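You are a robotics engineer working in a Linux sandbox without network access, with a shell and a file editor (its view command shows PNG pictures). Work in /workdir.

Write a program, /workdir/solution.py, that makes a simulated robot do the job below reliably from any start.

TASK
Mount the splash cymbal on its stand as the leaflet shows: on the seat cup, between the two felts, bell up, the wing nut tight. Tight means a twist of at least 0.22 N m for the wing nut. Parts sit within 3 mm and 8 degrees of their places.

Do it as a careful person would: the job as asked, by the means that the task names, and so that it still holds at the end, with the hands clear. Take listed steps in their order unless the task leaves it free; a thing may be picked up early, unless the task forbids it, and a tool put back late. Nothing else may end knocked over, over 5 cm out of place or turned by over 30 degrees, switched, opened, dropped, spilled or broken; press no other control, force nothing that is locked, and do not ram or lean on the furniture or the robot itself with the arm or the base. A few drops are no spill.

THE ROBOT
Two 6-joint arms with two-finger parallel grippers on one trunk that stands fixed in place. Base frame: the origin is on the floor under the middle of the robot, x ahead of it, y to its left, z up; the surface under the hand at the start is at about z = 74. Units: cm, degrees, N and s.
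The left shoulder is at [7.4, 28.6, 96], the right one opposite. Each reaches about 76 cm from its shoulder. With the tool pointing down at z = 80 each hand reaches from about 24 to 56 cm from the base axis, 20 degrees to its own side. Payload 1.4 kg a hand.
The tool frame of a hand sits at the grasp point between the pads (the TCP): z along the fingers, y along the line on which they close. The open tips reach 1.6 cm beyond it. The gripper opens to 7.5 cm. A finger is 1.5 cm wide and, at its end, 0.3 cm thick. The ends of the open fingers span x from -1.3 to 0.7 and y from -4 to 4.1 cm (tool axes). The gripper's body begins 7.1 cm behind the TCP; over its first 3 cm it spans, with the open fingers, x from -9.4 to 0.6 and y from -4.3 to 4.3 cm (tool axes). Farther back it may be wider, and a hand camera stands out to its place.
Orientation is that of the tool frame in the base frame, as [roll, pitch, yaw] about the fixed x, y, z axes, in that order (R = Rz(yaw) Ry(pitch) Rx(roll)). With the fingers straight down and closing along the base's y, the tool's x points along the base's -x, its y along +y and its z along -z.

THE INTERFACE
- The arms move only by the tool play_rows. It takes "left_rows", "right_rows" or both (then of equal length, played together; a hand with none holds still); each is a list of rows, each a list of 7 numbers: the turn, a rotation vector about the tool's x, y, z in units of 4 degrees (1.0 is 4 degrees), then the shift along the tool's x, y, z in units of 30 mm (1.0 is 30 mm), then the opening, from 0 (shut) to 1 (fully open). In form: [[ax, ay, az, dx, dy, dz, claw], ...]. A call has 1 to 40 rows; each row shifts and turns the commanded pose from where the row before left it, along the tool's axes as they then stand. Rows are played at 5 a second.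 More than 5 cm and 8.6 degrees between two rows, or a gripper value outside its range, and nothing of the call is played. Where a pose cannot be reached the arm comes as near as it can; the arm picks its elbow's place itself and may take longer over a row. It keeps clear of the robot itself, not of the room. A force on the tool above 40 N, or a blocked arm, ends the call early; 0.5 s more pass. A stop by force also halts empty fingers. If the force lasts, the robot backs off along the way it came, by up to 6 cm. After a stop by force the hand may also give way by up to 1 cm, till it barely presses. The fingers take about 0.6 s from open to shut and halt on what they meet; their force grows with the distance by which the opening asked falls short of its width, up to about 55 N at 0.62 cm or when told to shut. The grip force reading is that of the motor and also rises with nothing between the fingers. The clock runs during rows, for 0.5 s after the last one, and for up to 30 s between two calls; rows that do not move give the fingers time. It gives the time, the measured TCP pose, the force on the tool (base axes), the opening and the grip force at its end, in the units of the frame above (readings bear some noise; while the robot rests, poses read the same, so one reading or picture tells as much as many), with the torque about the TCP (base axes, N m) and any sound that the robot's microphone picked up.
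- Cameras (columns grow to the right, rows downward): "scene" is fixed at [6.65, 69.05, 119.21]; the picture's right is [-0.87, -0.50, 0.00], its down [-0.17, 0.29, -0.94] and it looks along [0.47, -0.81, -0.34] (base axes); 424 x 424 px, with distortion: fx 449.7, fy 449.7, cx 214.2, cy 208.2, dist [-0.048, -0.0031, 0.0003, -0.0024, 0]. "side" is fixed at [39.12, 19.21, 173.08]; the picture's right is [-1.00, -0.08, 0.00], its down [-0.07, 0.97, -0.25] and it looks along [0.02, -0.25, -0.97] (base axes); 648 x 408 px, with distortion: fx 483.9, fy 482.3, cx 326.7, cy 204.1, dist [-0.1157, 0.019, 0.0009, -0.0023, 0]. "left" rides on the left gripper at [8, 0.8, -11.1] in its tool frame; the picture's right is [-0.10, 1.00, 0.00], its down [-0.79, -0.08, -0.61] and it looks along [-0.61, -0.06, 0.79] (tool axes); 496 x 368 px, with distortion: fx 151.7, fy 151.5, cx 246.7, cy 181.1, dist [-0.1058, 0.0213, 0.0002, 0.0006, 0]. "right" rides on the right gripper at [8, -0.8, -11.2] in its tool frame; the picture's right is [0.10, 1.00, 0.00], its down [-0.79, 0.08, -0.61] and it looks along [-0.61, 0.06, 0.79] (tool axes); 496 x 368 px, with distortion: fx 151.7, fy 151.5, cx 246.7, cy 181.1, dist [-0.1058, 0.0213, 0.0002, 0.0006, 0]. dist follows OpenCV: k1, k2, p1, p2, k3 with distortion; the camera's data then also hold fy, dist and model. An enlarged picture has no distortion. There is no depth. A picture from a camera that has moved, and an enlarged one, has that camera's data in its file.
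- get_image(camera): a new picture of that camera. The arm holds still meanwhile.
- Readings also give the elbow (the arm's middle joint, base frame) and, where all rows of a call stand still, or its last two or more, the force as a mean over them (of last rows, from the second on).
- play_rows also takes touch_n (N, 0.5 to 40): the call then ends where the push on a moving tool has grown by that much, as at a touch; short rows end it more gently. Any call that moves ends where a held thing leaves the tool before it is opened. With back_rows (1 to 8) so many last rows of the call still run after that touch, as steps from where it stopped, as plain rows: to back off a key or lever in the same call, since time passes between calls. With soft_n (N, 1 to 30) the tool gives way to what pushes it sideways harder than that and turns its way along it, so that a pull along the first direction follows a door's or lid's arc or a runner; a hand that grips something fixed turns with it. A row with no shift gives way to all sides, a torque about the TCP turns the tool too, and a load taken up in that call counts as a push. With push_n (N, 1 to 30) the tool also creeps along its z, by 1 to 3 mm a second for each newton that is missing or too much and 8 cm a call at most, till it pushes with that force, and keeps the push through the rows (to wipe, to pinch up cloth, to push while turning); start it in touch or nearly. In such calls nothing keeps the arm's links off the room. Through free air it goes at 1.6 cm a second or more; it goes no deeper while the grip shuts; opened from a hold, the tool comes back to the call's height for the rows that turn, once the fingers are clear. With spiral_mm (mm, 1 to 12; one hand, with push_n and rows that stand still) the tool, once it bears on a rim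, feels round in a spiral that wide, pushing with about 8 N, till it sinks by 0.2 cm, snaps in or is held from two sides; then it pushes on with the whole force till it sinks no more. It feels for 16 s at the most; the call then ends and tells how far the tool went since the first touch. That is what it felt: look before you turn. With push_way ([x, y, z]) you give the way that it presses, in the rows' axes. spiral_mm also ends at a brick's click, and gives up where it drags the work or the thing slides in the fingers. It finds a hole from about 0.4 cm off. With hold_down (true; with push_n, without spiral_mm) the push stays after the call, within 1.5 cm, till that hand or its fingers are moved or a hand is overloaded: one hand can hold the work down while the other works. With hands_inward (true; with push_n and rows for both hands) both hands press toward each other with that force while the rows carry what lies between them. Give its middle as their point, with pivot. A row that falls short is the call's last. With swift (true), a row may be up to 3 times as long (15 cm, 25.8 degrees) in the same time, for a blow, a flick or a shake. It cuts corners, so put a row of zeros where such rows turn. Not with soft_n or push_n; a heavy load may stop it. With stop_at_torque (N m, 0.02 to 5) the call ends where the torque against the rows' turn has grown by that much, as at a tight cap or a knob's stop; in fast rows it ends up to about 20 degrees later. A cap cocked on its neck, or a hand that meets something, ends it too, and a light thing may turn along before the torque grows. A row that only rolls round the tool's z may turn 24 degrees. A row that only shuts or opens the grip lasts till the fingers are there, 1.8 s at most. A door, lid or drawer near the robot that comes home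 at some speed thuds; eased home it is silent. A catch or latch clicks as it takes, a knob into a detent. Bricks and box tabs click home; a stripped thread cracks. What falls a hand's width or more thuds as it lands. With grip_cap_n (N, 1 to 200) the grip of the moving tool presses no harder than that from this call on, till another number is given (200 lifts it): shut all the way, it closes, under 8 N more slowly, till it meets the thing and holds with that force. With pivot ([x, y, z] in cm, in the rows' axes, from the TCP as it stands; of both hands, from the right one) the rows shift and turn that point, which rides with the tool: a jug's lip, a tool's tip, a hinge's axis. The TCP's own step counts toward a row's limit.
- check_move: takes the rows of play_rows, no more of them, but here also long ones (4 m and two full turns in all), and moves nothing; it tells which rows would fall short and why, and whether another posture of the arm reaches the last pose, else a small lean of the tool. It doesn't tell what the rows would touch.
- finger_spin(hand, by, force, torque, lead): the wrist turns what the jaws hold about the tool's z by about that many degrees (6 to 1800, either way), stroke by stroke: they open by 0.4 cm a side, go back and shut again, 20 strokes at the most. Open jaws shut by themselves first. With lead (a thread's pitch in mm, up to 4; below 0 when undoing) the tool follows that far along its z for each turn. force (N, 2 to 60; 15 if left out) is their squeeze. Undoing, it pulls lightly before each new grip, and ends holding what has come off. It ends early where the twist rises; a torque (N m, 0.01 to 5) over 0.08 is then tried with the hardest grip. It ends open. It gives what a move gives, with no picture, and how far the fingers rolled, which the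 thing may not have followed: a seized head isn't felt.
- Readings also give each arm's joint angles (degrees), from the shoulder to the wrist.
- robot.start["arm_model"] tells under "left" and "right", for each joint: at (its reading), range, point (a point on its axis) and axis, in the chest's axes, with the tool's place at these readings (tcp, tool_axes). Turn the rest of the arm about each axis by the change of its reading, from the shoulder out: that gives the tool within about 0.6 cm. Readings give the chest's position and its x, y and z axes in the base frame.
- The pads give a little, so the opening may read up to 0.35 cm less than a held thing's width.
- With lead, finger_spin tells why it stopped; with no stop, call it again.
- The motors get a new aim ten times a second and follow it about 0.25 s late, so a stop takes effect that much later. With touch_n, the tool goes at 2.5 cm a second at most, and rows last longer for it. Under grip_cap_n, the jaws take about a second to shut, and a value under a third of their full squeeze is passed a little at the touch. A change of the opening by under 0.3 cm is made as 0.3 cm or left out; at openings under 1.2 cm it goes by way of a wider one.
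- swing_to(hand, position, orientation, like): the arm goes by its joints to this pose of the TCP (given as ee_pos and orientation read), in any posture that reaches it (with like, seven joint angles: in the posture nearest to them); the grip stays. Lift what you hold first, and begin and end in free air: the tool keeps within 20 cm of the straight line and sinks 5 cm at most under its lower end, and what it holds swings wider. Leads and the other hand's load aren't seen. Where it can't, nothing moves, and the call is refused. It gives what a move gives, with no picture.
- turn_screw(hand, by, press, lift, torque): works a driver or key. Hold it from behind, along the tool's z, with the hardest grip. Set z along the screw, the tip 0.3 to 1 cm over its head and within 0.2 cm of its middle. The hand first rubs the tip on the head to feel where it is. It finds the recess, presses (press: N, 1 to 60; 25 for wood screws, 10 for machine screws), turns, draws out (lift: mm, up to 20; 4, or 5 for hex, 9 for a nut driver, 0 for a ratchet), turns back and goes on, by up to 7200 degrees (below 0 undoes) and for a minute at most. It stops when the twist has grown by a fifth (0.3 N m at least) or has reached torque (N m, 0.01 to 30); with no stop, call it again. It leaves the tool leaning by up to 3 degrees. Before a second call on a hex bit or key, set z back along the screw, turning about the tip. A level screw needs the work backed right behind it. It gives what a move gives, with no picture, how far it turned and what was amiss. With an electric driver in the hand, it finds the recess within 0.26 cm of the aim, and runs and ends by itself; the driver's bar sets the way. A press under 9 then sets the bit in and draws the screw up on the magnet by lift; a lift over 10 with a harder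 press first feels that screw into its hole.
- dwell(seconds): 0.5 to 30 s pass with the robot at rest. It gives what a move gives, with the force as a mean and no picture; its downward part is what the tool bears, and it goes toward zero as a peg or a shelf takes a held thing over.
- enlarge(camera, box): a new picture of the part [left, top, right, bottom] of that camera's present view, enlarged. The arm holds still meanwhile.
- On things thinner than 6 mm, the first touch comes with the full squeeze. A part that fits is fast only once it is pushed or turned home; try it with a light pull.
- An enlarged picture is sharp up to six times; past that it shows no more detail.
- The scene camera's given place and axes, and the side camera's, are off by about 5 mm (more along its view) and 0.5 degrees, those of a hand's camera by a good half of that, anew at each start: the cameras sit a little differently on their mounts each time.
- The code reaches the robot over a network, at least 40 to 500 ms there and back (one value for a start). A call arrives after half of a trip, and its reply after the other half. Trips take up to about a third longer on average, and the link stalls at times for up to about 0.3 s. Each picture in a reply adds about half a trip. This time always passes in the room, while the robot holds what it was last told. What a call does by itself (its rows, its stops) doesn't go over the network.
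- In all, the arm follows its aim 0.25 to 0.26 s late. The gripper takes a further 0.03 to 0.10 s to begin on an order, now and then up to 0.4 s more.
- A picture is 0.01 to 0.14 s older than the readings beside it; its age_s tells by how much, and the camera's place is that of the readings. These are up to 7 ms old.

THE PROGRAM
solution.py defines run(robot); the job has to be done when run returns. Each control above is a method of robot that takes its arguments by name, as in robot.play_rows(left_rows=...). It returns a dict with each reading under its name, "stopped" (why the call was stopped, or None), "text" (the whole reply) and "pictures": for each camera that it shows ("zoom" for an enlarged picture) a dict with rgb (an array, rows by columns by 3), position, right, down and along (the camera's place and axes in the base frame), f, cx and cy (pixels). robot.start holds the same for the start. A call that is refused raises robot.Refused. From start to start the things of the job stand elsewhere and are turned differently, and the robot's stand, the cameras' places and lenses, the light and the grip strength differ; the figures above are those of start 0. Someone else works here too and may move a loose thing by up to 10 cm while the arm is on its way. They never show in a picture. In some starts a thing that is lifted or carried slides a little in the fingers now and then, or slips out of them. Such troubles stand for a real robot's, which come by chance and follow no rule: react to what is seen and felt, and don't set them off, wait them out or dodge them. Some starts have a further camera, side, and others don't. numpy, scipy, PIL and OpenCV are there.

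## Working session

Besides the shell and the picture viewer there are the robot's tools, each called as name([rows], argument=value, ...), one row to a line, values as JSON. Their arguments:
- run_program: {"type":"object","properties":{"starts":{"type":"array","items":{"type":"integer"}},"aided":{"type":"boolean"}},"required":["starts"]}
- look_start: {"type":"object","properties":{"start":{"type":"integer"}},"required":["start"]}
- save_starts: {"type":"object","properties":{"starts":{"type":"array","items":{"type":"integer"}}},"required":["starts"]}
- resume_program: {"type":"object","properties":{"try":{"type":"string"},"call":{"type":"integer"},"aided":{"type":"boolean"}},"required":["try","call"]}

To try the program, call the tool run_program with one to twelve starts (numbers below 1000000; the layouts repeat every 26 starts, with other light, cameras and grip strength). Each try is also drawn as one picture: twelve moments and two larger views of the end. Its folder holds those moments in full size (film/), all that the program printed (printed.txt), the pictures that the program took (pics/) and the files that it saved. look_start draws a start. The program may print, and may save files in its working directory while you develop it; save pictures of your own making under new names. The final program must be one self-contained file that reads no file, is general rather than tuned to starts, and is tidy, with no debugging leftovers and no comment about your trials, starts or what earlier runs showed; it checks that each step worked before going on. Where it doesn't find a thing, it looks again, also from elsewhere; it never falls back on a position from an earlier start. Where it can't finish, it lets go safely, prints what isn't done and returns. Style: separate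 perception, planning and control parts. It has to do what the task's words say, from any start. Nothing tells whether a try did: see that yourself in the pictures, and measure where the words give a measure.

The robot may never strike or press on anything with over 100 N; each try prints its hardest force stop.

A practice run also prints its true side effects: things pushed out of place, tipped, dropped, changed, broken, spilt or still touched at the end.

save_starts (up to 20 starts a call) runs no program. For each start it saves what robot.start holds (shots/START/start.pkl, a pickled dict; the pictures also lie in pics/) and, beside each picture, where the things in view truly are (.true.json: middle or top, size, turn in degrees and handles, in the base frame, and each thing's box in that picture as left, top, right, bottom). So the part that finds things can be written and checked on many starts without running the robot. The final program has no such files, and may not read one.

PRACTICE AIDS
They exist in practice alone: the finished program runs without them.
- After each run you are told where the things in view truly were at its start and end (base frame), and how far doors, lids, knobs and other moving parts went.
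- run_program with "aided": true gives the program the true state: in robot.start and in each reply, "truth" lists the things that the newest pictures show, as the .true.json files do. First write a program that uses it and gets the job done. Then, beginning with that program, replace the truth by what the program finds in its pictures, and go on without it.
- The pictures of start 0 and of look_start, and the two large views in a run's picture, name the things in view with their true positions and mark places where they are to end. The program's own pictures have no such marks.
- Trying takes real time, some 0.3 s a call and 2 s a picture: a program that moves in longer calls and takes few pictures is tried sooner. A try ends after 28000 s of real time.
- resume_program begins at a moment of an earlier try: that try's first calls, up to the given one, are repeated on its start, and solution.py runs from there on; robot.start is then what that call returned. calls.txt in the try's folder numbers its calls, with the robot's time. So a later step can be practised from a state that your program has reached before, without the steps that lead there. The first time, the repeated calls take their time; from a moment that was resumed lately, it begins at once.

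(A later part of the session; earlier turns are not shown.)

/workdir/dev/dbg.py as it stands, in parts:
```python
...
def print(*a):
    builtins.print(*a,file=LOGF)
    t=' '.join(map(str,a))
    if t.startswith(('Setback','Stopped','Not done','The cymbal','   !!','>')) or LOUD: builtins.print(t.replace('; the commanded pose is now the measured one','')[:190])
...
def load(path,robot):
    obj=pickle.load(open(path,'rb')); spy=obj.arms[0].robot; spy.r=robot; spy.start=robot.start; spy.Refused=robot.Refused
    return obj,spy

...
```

run_program(starts=[142,156,157,158,159,160,161,162,163,164,165,166], aided=true)

```text
start 142: the program ran to its end; ended at 1000 s after 677 calls; force stops 0; side effects: none; picture: runs/071_start142/film.png
truly, at the start (base frame, cm): seat cup middle [40.5, -5.5, 76.7], turned -90.0 degrees; cymbal felt middle [50.3, -7.1, 75.5], turned -150.0 degrees; splash cymbal middle [45.0, 25.0, 80.4], turned -90.0 degrees; cymbal felt middle [49.0, -14.0, 75.5], turned -90.0 degrees; wing nut middle [42.8, -15.2, 75.8], turned -29.0 degrees; cymbal stand middle [45.0, 7.0, 83.3], turned -90.0 degrees; grey parts board middle [45.0, 7.0, 77.8], turned -90.0 degrees
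truly, at the end (base frame, cm): seat cup middle [45.2, 6.9, 88.9], turned -97.0 degrees; cymbal felt middle [45.2, 6.9, 88.6], turned -136.0 degrees; splash cymbal middle [45.2, 6.9, 88.7], turned -111.0 degrees; cymbal felt middle [45.2, 6.8, 90.0], turned -66.0 degrees; wing nut middle [45.1, 7.0, 91.9], turned 150.0 degrees; cymbal stand middle [45.1, 7.0, 83.3], turned -91.0 degrees; grey parts board middle [45.1, 7.0, 77.8], turned -90.0 degrees; address label middle [41.3, 74.0, 81.5], turned -90.0 degrees
The cymbal is mounted.

start 156: the program ran to its end; ended at 843 s after 642 calls; force stops 0; side effects: none; picture: runs/071_start156/film.png
truly, at the start (base frame, cm): seat cup middle [40.5, -15.5, 76.7], turned -90.0 degrees; cymbal felt middle [50.0, -15.5, 75.5], turned -90.0 degrees; splash cymbal middle [45.0, 15.0, 80.4], turned -90.0 degrees; cymbal felt middle [47.8, -22.2, 75.5], turned -54.0 degrees; wing nut middle [40.0, -24.0, 76.1], turned -65.0 degrees; cymbal stand middle [45.0, -3.0, 83.3], turned -90.0 degrees; grey parts board middle [45.0, -3.0, 77.8], turned -90.0 degrees
truly, at the end (base frame, cm): seat cup middle [45.2, -3.0, 88.9], turned -76.0 degrees; cymbal felt middle [45.3, -3.0, 88.6], turned -74.0 degrees; splash cymbal middle [45.3, -3.1, 88.7], turned -100.0 degrees; cymbal felt middle [45.3, -3.1, 90.0], turned -31.0 degrees; wing nut middle [45.2, -3.0, 91.9], turned -36.0 degrees; address label middle [41.3, 64.0, 81.5], turned -90.0 degrees; label feeder middle [45.6, 64.0, 77.7], turned -90.0 degrees; cymbal stand middle [45.2, -3.0, 83.3], turned -91.0 degrees
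The cymbal is mounted.

start 157: the program ran to its end; ended at 909 s after 623 calls; force stops 0; side effects: none; picture: runs/071_start157/film.png
truly, at the start (base frame, cm): seat cup middle [45.5, -15.5, 76.7], turned -90.0 degrees; cymbal felt middle [55.1, -17.3, 75.5], turned 28.0 degrees; splash cymbal middle [50.0, 15.0, 80.4], turned -90.0 degrees; cymbal felt middle [54.0, -24.0, 75.5], turned -90.0 degrees; wing nut middle [45.0, -24.0, 76.1], turned -65.0 degrees; cymbal stand middle [50.0, -3.0, 83.3], turned -90.0 degrees; grey parts board middle [50.0, -3.0, 77.8], turned -90.0 degrees
truly, at the end (base frame, cm): seat cup middle [50.3, -2.9, 88.9], turned -84.0 degrees; cymbal felt middle [50.3, -2.9, 88.6], turned 17.0 degrees; splash cymbal middle [50.4, -2.9, 88.7], turned -67.0 degrees; cymbal felt middle [50.4, -2.9, 90.0], turned -70.0 degrees; wing nut middle [50.2, -2.9, 91.9], turned -43.0 degrees; address label middle [46.3, 64.0, 81.5], turned -90.0 degrees; label feeder middle [50.6, 64.0, 77.7], turned -90.0 degrees
The cymbal is mounted.

start 158: the program ran to its end; ended at 1000 s after 646 calls; force stops 0; side effects: none; picture: runs/071_start158/film.png
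truly, at the start (base frame, cm): seat cup middle [45.5, -10.5, 76.7], turned -90.0 degrees; cymbal felt middle [55.3, -8.7, 75.5], turned 7.0 degrees; splash cymbal middle [50.0, 20.0, 80.4], turned -90.0 degrees; cymbal felt middle [52.5, -18.6, 75.5], turned 59.0 degrees; wing nut middle [45.0, -19.0, 76.1], turned -65.0 degrees; cymbal stand middle [50.0, 2.0, 83.3], turned -90.0 degrees; grey parts board middle [50.0, 2.0, 77.8], turned -90.0 degrees
truly, at the end (base frame, cm): seat cup middle [50.0, 2.0, 88.9], turned -84.0 degrees; cymbal felt middle [50.0, 2.0, 88.6], turned 15.0 degrees; splash cymbal middle [50.1, 1.9, 88.7], turned -99.0 degrees; cymbal felt middle [50.0, 1.9, 90.0], turned 88.0 degrees; wing nut middle [50.0, 1.9, 91.9], turned -46.0 degrees; address label middle [46.3, 69.0, 81.5], turned -90.0 degrees
Setback: the felt is not where it was.
Setback: the felt is not where it was.
The cymbal is mounted.

start 159: the program ran to its end; ended at 957 s after 649 calls; force stops 0; side effects: none; picture: runs/071_start159/film.png
truly, at the start (base frame, cm): seat cup middle [41.7, -10.3, 76.7], turned -16.0 degrees; cymbal felt middle [50.0, -10.5, 75.5], turned -90.0 degrees; splash cymbal middle [45.0, 20.0, 80.4], turned -90.0 degrees; cymbal felt middle [49.0, -19.0, 75.5], turned -90.0 degrees; wing nut middle [40.0, -19.0, 76.1], turned -65.0 degrees; cymbal stand middle [45.0, 2.0, 83.3], turned -90.0 degrees; grey parts board middle [45.0, 2.0, 77.8], turned -90.0 degrees
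truly, at the end (base frame, cm): seat cup middle [45.2, 1.9, 88.9], turned -6.0 degrees; cymbal felt middle [45.2, 1.8, 88.6], turned -81.0 degrees; splash cymbal middle [45.2, 1.8, 88.7], turned -104.0 degrees; cymbal felt middle [45.2, 1.8, 90.0], turned -68.0 degrees; wing nut middle [45.2, 1.9, 91.9], turned -36.0 degrees; address label middle [41.3, 69.0, 81.5], turned -90.0 degrees; label feeder middle [45.6, 69.0, 77.7], turned -90.0 degrees; cymbal stand middle [45.2, 1.9, 83.3], turned -91.0 degrees
Setback: the felt is not where it was.
Setback: the right arm does not reach a pose.
The cymbal is mounted.

start 160: the program ran to its end; ended at 1006 s after 637 calls; force stops 0; side effects: none; picture: runs/071_start160/film.png
truly, at the start (base frame, cm): seat cup middle [39.7, -7.1, 76.7], turned -104.0 degrees; cymbal felt middle [50.0, -5.5, 75.5], turned -90.0 degrees; splash cymbal middle [45.0, 25.0, 80.4], turned -90.0 degrees; cymbal felt middle [47.3, -12.1, 75.5], turned 96.0 degrees; wing nut middle [40.0, -14.0, 76.1], turned -65.0 degrees; cymbal stand middle [45.0, 7.0, 83.3], turned -90.0 degrees; grey parts board middle [45.0, 7.0, 77.8], turned -90.0 degrees
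truly, at the end (base frame, cm): seat cup middle [45.1, 7.0, 88.9], turned -89.0 degrees; cymbal felt middle [45.2, 6.9, 88.6], turned -80.0 degrees; splash cymbal middle [45.2, 6.9, 88.7], turned -114.0 degrees; cymbal felt middle [45.1, 6.9, 90.0], turned 122.0 degrees; wing nut middle [45.1, 7.0, 91.9], turned -28.0 degrees; cymbal stand middle [45.1, 7.0, 83.3], turned -91.0 degrees; grey parts board middle [45.0, 7.0, 77.8], turned -90.0 degrees; address label middle [41.3, 74.0, 81.5], turned -90.0 degrees
The cymbal is mounted.

start 161: the program ran to its end; ended at 987 s after 647 calls; force stops 0; side effects: none; picture: runs/071_start161/film.png
truly, at the start (base frame, cm): seat cup middle [35.5, -5.5, 76.7], turned -90.0 degrees; cymbal felt middle [45.0, -5.5, 75.5], turned -90.0 degrees; splash cymbal middle [40.0, 25.0, 80.4], turned -90.0 degrees; cymbal felt middle [42.5, -11.6, 75.5], turned -135.0 degrees; wing nut middle [35.0, -14.0, 76.1], turned -65.0 degrees; cymbal stand middle [40.0, 7.0, 83.3], turned -90.0 degrees; grey parts board middle [40.0, 7.0, 77.8], turned -90.0 degrees
truly, at the end (base frame, cm): seat cup middle [40.2, 6.9, 88.9], turned -89.0 degrees; cymbal felt middle [40.2, 6.8, 88.6], turned -78.0 degrees; splash cymbal middle [40.2, 6.8, 88.7], turned -121.0 degrees; cymbal felt middle [40.2, 6.8, 90.0], turned -118.0 degrees; wing nut middle [40.2, 6.9, 91.9], turned -38.0 degrees; cymbal stand middle [40.2, 6.9, 83.3], turned -91.0 degrees; grey parts board middle [40.1, 7.0, 77.8], turned -90.0 degrees; address label middle [36.3, 74.0, 81.5], turned -90.0 degrees
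The cymbal is mounted.

start 162: the program ran to its end; ended at 1030 s after 632 calls; force stops 0; side effects: none; picture: runs/071_start162/film.png
truly, at the start (base frame, cm): seat cup middle [37.0, -6.3, 76.7], turned -19.0 degrees; cymbal felt middle [45.0, -5.5, 75.5], turned -90.0 degrees; splash cymbal middle [40.0, 25.0, 80.4], turned -90.0 degrees; cymbal felt middle [42.6, -15.4, 75.5], turned 73.0 degrees; wing nut middle [35.0, -14.0, 76.1], turned -65.0 degrees; cymbal stand middle [40.0, 7.0, 83.3], turned -90.0 degrees; grey parts board middle [40.0, 7.0, 77.8], turned -90.0 degrees; leaflet middle [73.0, -0.6, 87.3], turned -91.0 degrees
truly, at the end (base frame, cm): seat cup middle [40.0, 7.0, 88.9], turned -14.0 degrees; cymbal felt middle [40.1, 6.9, 88.6], turned -57.0 degrees; splash cymbal middle [40.1, 7.0, 88.7], turned -119.0 degrees; cymbal felt middle [40.1, 6.9, 90.0], turned 105.0 degrees; wing nut middle [40.0, 6.9, 91.9], turned -29.0 degrees; cymbal stand middle [40.0, 6.9, 83.3], turned -91.0 degrees; grey parts board middle [40.0, 7.0, 77.8], turned -90.0 degrees; address label middle [36.3, 74.0, 81.5], turned -90.0 degrees
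The cymbal is mounted.

start 163: the program ran to its end; ended at 1145 s after 655 calls; force stops 0; side effects: none; picture: runs/071_start163/film.png
truly, at the start (base frame, cm): seat cup middle [41.4, -6.7, 76.7], turned 14.0 degrees; cymbal felt middle [50.0, -5.5, 75.5], turned -90.0 degrees; splash cymbal middle [45.0, 25.0, 80.4], turned -90.0 degrees; cymbal felt middle [50.8, -12.1, 75.5], turned -4.0 degrees; wing nut middle [40.0, -14.0, 76.1], turned -65.0 degrees; cymbal stand middle [45.0, 7.0, 83.3], turned -90.0 degrees; grey parts board middle [45.0, 7.0, 77.8], turned -90.0 degrees
truly, at the end (base frame, cm): seat cup middle [45.3, 6.9, 88.9], turned 22.0 degrees; cymbal felt middle [45.3, 6.8, 88.6], turned -107.0 degrees; splash cymbal middle [45.3, 6.8, 88.7], turned -107.0 degrees; cymbal felt middle [45.3, 6.8, 90.0], turned 13.0 degrees; wing nut middle [45.3, 6.9, 91.9], turned -33.0 degrees; cymbal stand middle [45.3, 6.9, 83.3], turned -91.0 degrees; grey parts board middle [45.1, 7.0, 77.8], turned -90.0 degrees; address label middle [41.3, 74.0, 81.5], turned -90.0 degrees
Setback: the felt is not where it was.
The cymbal is mounted.

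start 164: the program ran to its end; ended at 1023 s after 699 calls; force stops 0; side effects: none; picture: runs/071_start164/film.png
truly, at the start (base frame, cm): seat cup middle [41.3, -10.6, 76.7], turned 149.0 degrees; cymbal felt middle [50.0, -10.5, 75.5], turned -90.0 degrees; splash cymbal middle [45.0, 20.0, 80.4], turned -90.0 degrees; cymbal felt middle [49.0, -19.0, 75.5], turned -90.0 degrees; wing nut middle [40.9, -21.1, 75.8], turned -122.0 degrees; cymbal stand middle [45.0, 2.0, 83.3], turned -90.0 degrees; grey parts board middle [45.0, 2.0, 77.8], turned -90.0 degrees
truly, at the end (base frame, cm): seat cup middle [45.2, 1.9, 88.9], turned 157.0 degrees; cymbal felt middle [45.2, 1.8, 88.6], turned -90.0 degrees; splash cymbal middle [45.2, 1.8, 88.7], turned -104.0 degrees; cymbal felt middle [45.2, 1.8, 90.0], turned -59.0 degrees; wing nut middle [45.2, 1.9, 91.9], turned 150.0 degrees; address label middle [41.3, 69.0, 81.5], turned -90.0 degrees; label feeder middle [45.6, 69.0, 77.7], turned -90.0 degrees; cymbal stand middle [45.2, 1.9, 83.3], turned -91.0 degrees
Setback: the felt is not where it was.
Setback: the wing nut is not where it was.
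The cymbal is mounted.

start 165: the program ran to its end; ended at 1001 s after 664 calls; force stops 0; side effects: none; picture: runs/071_start165/film.png
truly, at the start (base frame, cm): seat cup middle [45.5, -10.5, 76.7], turned -90.0 degrees; cymbal felt middle [55.0, -10.5, 75.5], turned -90.0 degrees; splash cymbal middle [50.0, 20.0, 80.4], turned -90.0 degrees; cymbal felt middle [52.2, -18.7, 75.5], turned -63.0 degrees; wing nut middle [45.0, -19.0, 76.1], turned -65.0 degrees; cymbal stand middle [50.0, 2.0, 83.3], turned -90.0 degrees; grey parts board middle [50.0, 2.0, 77.8], turned -90.0 degrees
truly, at the end (base frame, cm): seat cup middle [50.3, 1.8, 88.9], turned -83.0 degrees; cymbal felt middle [50.3, 1.8, 88.6], turned -74.0 degrees; splash cymbal middle [50.4, 1.7, 88.7], turned -76.0 degrees; cymbal felt middle [50.4, 1.7, 90.0], turned -112.0 degrees; wing nut middle [50.3, 1.8, 91.9], turned -36.0 degrees; address label middle [46.3, 69.0, 81.5], turned -90.0 degrees
Setback: the felt is not where it was.
The cymbal is mounted.

start 166: the program ran to its end; ended at 919 s after 679 calls; force stops 0; side effects: none; picture: runs/071_start166/film.png
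truly, at the start (base frame, cm): seat cup middle [40.5, -15.5, 76.7], turned -90.0 degrees; cymbal felt middle [50.0, -15.5, 75.5], turned -90.0 degrees; splash cymbal middle [45.0, 15.0, 80.4], turned -90.0 degrees; cymbal felt middle [49.0, -24.0, 75.5], turned -90.0 degrees; wing nut middle [40.5, -23.4, 75.8], turned 112.0 degrees; cymbal stand middle [45.0, -3.0, 83.3], turned -90.0 degrees; grey parts board middle [45.0, -3.0, 77.8], turned -90.0 degrees
truly, at the end (base frame, cm): seat cup middle [45.1, -3.1, 88.9], turned -42.0 degrees; cymbal felt middle [45.1, -3.0, 88.6], turned -76.0 degrees; splash cymbal middle [45.1, -3.0, 88.7], turned -102.0 degrees; cymbal felt middle [45.0, -3.0, 90.0], turned -76.0 degrees; wing nut middle [45.1, -3.0, 91.9], turned 138.0 degrees; address label middle [41.3, 64.0, 81.5], turned -90.0 degrees; label feeder middle [45.6, 64.0, 77.7], turned -90.0 degrees; cymbal stand middle [45.1, -3.0, 83.3], turned -91.0 degrees
   !! 26 ['heard: thud', 'stopped in row 9 (right hand): the held thing left the tool']
Setback: the seat cup left the fingers.
> lost seat cup at [ 42.13 -15.14  92.74] w 0.0 from [ 40.84 -15.59  76.68] stand [45.59 -3.09] now [42.2, -15.0, 76.7] yaw-92.0 tilt0
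Setback: the seat cup is not where it was.
The cymbal is mounted.
```

```bash
cd /workdir && grep "screw\|lower\|engage" runs/071_start165/log.txt | cut -c1-170; echo; grep "screw\|lower\|engage" runs/071_start163/log.txt | cut -c1-170 | awk 'NR<8 || NR%3==0'; ls start0/pics; python3 -c "
import json
for t in json.load(open('shots/0/pics/000_scene.true.json'))[:8] if isinstance(json.load(open('shots/0/pics/000_scene.true.json')),list) else json.load(open('shots/0/pics/000_scene.true.json')).items(): print(t)" | cut -c1-1500
```

```text
#51 lower True az37 l39 F [0.3, 0.0, 0.5] w 1.1
#107 lower True az36 l31 F [0.9, 0.7, 0.8] w 3.04
#180 lower True az-35 l84 F [-1.1, -0.4, -0.6] w 0.15
#235 lower True az42 l31 F [-2.6, -2.6, 0.6] w 3.04
#275 lower True az85 l43 F [-0.3, 0.7, 0.4] w 4.48
#285 screw r False az85 l43 -> az-20 l43 w 4.48 T [0.02 0.03 0.1  0.07 0.03 0.07 0.03 0.05 0.1 ] Fz 1.1 lat 5.2 [50.0, 2.0, 83.3] yaw-90.0 tilt0
#287 engage True [0.08]
#313 screw l False az-16 l33 -> az-74 l32 w 4.45 T [-0.01  0.1   0.04  0.04  0.06] Fz 2.3 lat 3.4 [50.0, 2.0, 83.3] yaw-90.0 tilt0
#328 screw l False az17 l33 -> az-74 l32 w 1.79 T [0.01 0.03 0.06 0.05 0.05 0.06 0.02 0.06] Fz 1.4 lat 6.5 [50.0, 2.0, 83.3] yaw-90.0 tilt0
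#344 screw l False az17 l33 -> az-74 l33 w 4.45 T [0.03 0.05 0.05 0.08 0.03 0.05 0.07 0.06] Fz 3.4 lat 5.5 [50.0, 2.0, 83.3] yaw-90.0 tilt0
#359 screw l False az16 l33 -> az-74 l32 w 1.79 T [0.   0.07 0.04 0.08 0.03 0.08 0.05 0.07] Fz 1.3 lat 5.2 [50.0, 2.0, 83.3] yaw-90.0 tilt0
#373 screw l False az15 l33 -> az-74 l31 w 4.45 T [0.01 0.02 0.06 0.04 0.04 0.08 0.06] Fz 1.5 lat 3.7 [50.0, 2.0, 83.3] yaw-90.0 tilt0
#387 screw l False az15 l33 -> az-75 l32 w 1.79 T [0.   0.06 0.14 0.06 0.07 0.06 0.01 0.05] Fz 1.4 lat 4.1 [50.0, 2.0, 83.3] yaw-90.0 tilt0
#402 screw l False az17 l33 -> az-74 l32 w 4.45 T [0.   0.06 0.08 0.1  0.07 0.06 0.04 0.03] Fz 1.8 lat 4.8 [50.0, 2.0, 83.3] yaw-90.0 tilt0
#417 screw l False az17 l33 -> az-74 l32 w 1.79 T [-0.01  0.1   0.06  0.06  0.02  0.04  0.06  0.05] Fz 1.3 lat 4.7 [50.0, 2.0, 83.3] yaw-90.0 tilt0
#432 screw l False az16 l33 -> az-74 l32 w 4.45 T [0.06 0.08 0.04 0.07 0.06 0.06 0.04 0.06] Fz 1.9 lat 4.4 [50.1, 2.0, 83.3] yaw-90.0 tilt0
#447 screw l False az16 l33 -> az-74 l32 w 1.79 T [-0.03  0.07  0.04  0.09  0.05  0.06  0.08  0.04] Fz 2.0 lat 7.0 [50.1, 1.9, 83.3] yaw-90.0 tilt0
#462 screw l False az16 l33 -> az-74 l32 w 4.45 T [-0.02  0.01  0.11  0.05  0.1   0.07  0.07  0.09] Fz 3.5 lat 3.4 [50.1, 1.9, 83.3] yaw-90.0 tilt0
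#476 screw l False az16 l33 -> az-74 l33 w 1.79 T [0.   0.09 0.04 0.07 0.06 0.04 0.06 0.02] Fz 12.8 lat 2.6 [50.1, 1.9, 83.3] yaw-90.0 tilt0
#490 screw l False az16 l33 -> az-74 l33 w 4.45 T [-0.03  0.07  0.03  0.05  0.09  0.07  0.05  0.04] Fz 12.7 lat 3.4 [50.1, 1.9, 83.3] yaw-90.0 tilt0
#505 screw l False az17 l33 -> az-74 l33 w 1.79 T [0.04 0.06 0.08 0.09 0.07 0.09 0.05 0.02] Fz 13.4 lat 5.6 [50.1, 1.9, 83.3] yaw-91.0 tilt0
#520 screw l False az17 l33 -> az-74 l32 w 4.45 T [0.   0.08 0.07 0.07 0.04 0.05 0.01 0.04] Fz 13.4 lat 5.1 [50.1, 1.9, 83.3] yaw-91.0 tilt0
#535 screw l False az16 l33 -> az-74 l32 w 1.79 T [-0.01  0.08  0.06  0.08  0.08  0.04  0.05  0.05] Fz 14.2 lat 3.8 [50.1, 1.9, 83.3] yaw-91.0 tilt0
#550 screw l False az17 l33 -> az-73 l32 w 4.45 T [ 0.02  0.07  0.08  0.08  0.06 -0.01  0.06 -0.01] Fz 13.3 lat 6.0 [50.2, 1.9, 83.3] yaw-91.0 tilt0
#565 screw l False az16 l33 -> az-75 l32 w 1.79 T [ 0.02  0.07  0.06  0.07  0.    0.01  0.06 -0.04] Fz 11.9 lat 5.1 [50.2, 1.9, 83.3] yaw-91.0 tilt0
#580 screw l False az16 l33 -> az-74 l32 w 4.45 T [-0.01  0.06  0.05  0.08  0.07  0.    0.02  0.01] Fz 14.3 lat 3.8 [50.2, 1.9, 83.3] yaw-91.0 tilt0
#595 screw l False az17 l33 -> az-73 l32 w 1.79 T [-0.02  0.04  0.09  0.07  0.06  0.06  0.03  0.08] Fz 14.1 lat 3.6 [50.2, 1.9, 83.3] yaw-91.0 tilt0
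#610 screw l False az18 l33 -> az-74 l32 w 4.45 T [-0.06  0.06  0.09  0.11  0.04  0.06  0.09  0.01] Fz 14.3 lat 4.7 [50.2, 1.9, 83.4] yaw-91.0 tilt0
#625 screw l False az15 l33 -> az-74 l33 w 1.79 T [0.02 0.08 0.05 0.07 0.06 0.06 0.03] Fz 13.4 lat 3.7 [50.2, 1.9, 83.3] yaw-91.0 tilt0
#641 screw l False az15 l33 -> az-74 l32 w 4.45 T [0.07 0.09 0.05 0.06 0.06 0.07 0.03 0.03] Fz 12.4 lat 3.0 [50.2, 1.8, 83.3] yaw-91.0 tilt0
#656 screw l True az16 l33 -> az-60 l32 w 1.67 T [-0.03  0.08  0.15  0.17 -0.04  0.4   0.41  0.47] Fz 12.7 lat 4.1 [50.3, 1.8, 83.3] yaw-91.0 tilt0

#53 lower True az44 l30 F [1.0, 0.8, 1.2] w 1.09
#117 lower True az45 l32 F [2.2, 2.3, 1.3] w 3.08
#168 lower True az-65 l84 F [-1.9, -0.3, 1.2] w 0.17
#220 lower True az42 l32 F [-0.2, 0.0, 0.8] w 3.05
#261 lower True az92 l42 F [2.5, 1.1, -0.3] w 4.48
#270 screw r False az92 l42 -> az-14 l41 w 4.48 T [-0.02  0.05  0.07  0.05  0.03  0.05  0.07  0.06] Fz -0.3 lat 5.7 [45.0, 7.0, 83.3] yaw-90.0 tilt0
#272 engage True [0.02]
#313 screw l False az15 l33 -> az-77 l32 w 1.79 T [-0.05  0.01  0.1   0.04  0.05  0.05  0.05  0.07] Fz 2.5 lat 3.4 [45.0, 7.0, 83.3] yaw-90.0 tilt0
#359 screw l False az15 l33 -> az-76 l32 w 4.45 T [-0.05  0.07  0.04  0.05  0.07  0.03  0.05  0.06] Fz 2.2 lat 4.5 [45.0, 7.0, 83.3] yaw-90.0 tilt0
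#403 screw l False az14 l33 -> az-77 l33 w 1.79 T [0.03 0.09 0.04 0.11 0.03 0.04 0.07 0.06] Fz 2.6 lat 3.4 [45.1, 7.0, 83.3] yaw-90.0 tilt0
#449 screw l False az13 l33 -> az-77 l33 w 4.45 T [-0.02  0.05  0.08  0.03  0.06  0.05  0.03 -0.03] Fz 2.0 lat 3.5 [45.1, 7.0, 83.3] yaw-90.0 tilt0
#493 screw l False az14 l33 -> az-77 l33 w 1.79 T [-0.02  0.01  0.1   0.04  0.06  0.03  0.08  0.07] Fz 13.5 lat 2.8 [45.1, 7.0, 83.3] yaw-91.0 tilt0
#538 screw l False az15 l33 -> az-77 l32 w 4.45 T [-0.03  0.09 -0.01  0.04  0.07  0.08  0.08 -0.01] Fz 14.0 lat 3.3 [45.2, 7.0, 83.3] yaw-91.0 tilt0
#584 screw l False az14 l33 -> az-76 l32 w 1.79 T [-0.05  0.08  0.1   0.06  0.06  0.06  0.04  0.06] Fz 13.0 lat 3.6 [45.2, 6.9, 83.3] yaw-91.0 tilt0
#631 screw l False az12 l33 -> az-77 l32 w 4.45 T [0.05 0.1  0.09 0.07 0.01 0.03 0.03 0.05] Fz 13.8 lat 3.5 [45.3, 6.9, 83.3] yaw-91.0 tilt0
000_left.json
000_left.png
000_right.json
000_right.png
000_scene.json
000_scene.png
000_side.json
000_side.png
('time_s', 0.0)
('things', [{'name': 'seat cup', 'centre': [40.5, -15.5, 76.7], 'size': [3.8, 3.8, 3.6], 'yaw': -90.0, 'tilt': 0, 'foot_top_z': [74.9, 78.5], 'box': [266, 243, 283, 263]}, {'name': 'cymbal felt', 'centre': [50.0, -15.5, 75.5], 'size': [3.6, 3.4, 1.2], 'yaw': -90.0, 'tilt': 0, 'foot_top_z': [74.9, 76.1], 'box': [234, 242, 245, 253]}, {'name': 'splash cymbal', 'centre': [45.0, 15.0, 80.4], 'size': [15.2, 14.8, 1.4], 'yaw': -90.0, 'tilt': 0, 'foot_top_z': [79.7, 81.1], 'box': [132, 275, 224, 324]}, {'name': 'cymbal felt', 'centre': [47.8, -22.2, 75.5], 'size': [3.6, 3.4, 1.2], 'yaw': -54.0, 'tilt': 0, 'foot_top_z': [74.9, 76.1], 'box': [250, 234, 266, 245]}, {'name': 'wing nut', 'centre': [40.0, -24.0, 76.1], 'size': [4.6, 1.9, 2.4], 'yaw': -65.0, 'tilt': 0, 'foot_top_z': [74.9, 77.3], 'box':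 [287, 233, 295, 247]}, {'name': 'cymbal stand', 'centre': [45.0, -3.0, 83.3], 'size': [12.0, 12.0, 16.9], 'yaw': -90.0, 'tilt': 0, 'foot_top_z': [74.9, 91.8], 'box': [200, 198, 260, 292]}, {'name': 'grey parts board', 'centre': [45.0, -3.0, 77.8], 'size': [56.0, 22.0, 7.7], 'yaw': -90.0, 'tilt': 0, 'foot_top_z': [74.0, 81.7], 'box': [90, 223, 324, 383]}])
```

View /workdir/runs/071_start165/film.png

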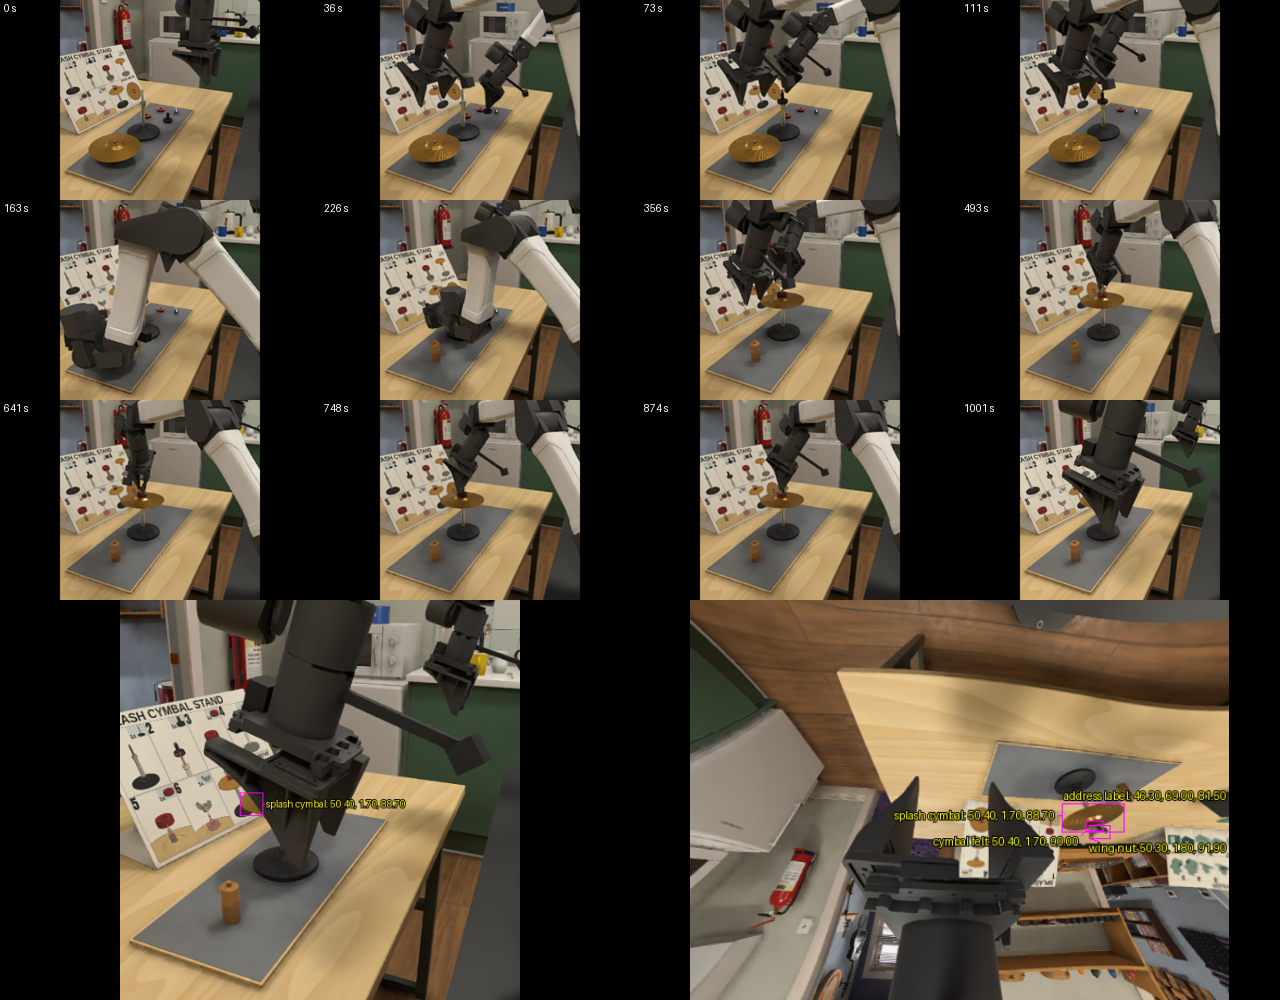

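```bash
cd /workdir && wc -l src/*.py && awk 'length>120' src/*.py | head && diff -rq src dev/src_070; cat dev/build.py
```

```text
  106 src/a_geometry.py
  271 src/b_shapes.py
  172 src/c_fitting.py
  345 src/d_scene.py
  392 src/e_planning.py
  251 src/f_arm.py
  361 src/g_job.py
 1898 total
import sys,glob
src=''.join(open(f).read() for f in sorted(glob.glob('/workdir/src/*.py')))
open('/workdir/dev/core2.py','w').write(src)
for extra in sys.argv[1:]: src+='\n'+open(f'/workdir/dev/{extra}.py').read()
open('/workdir/solution.py','w').write(src.rstrip()+'\n')
compile(src,'solution.py','exec')
```

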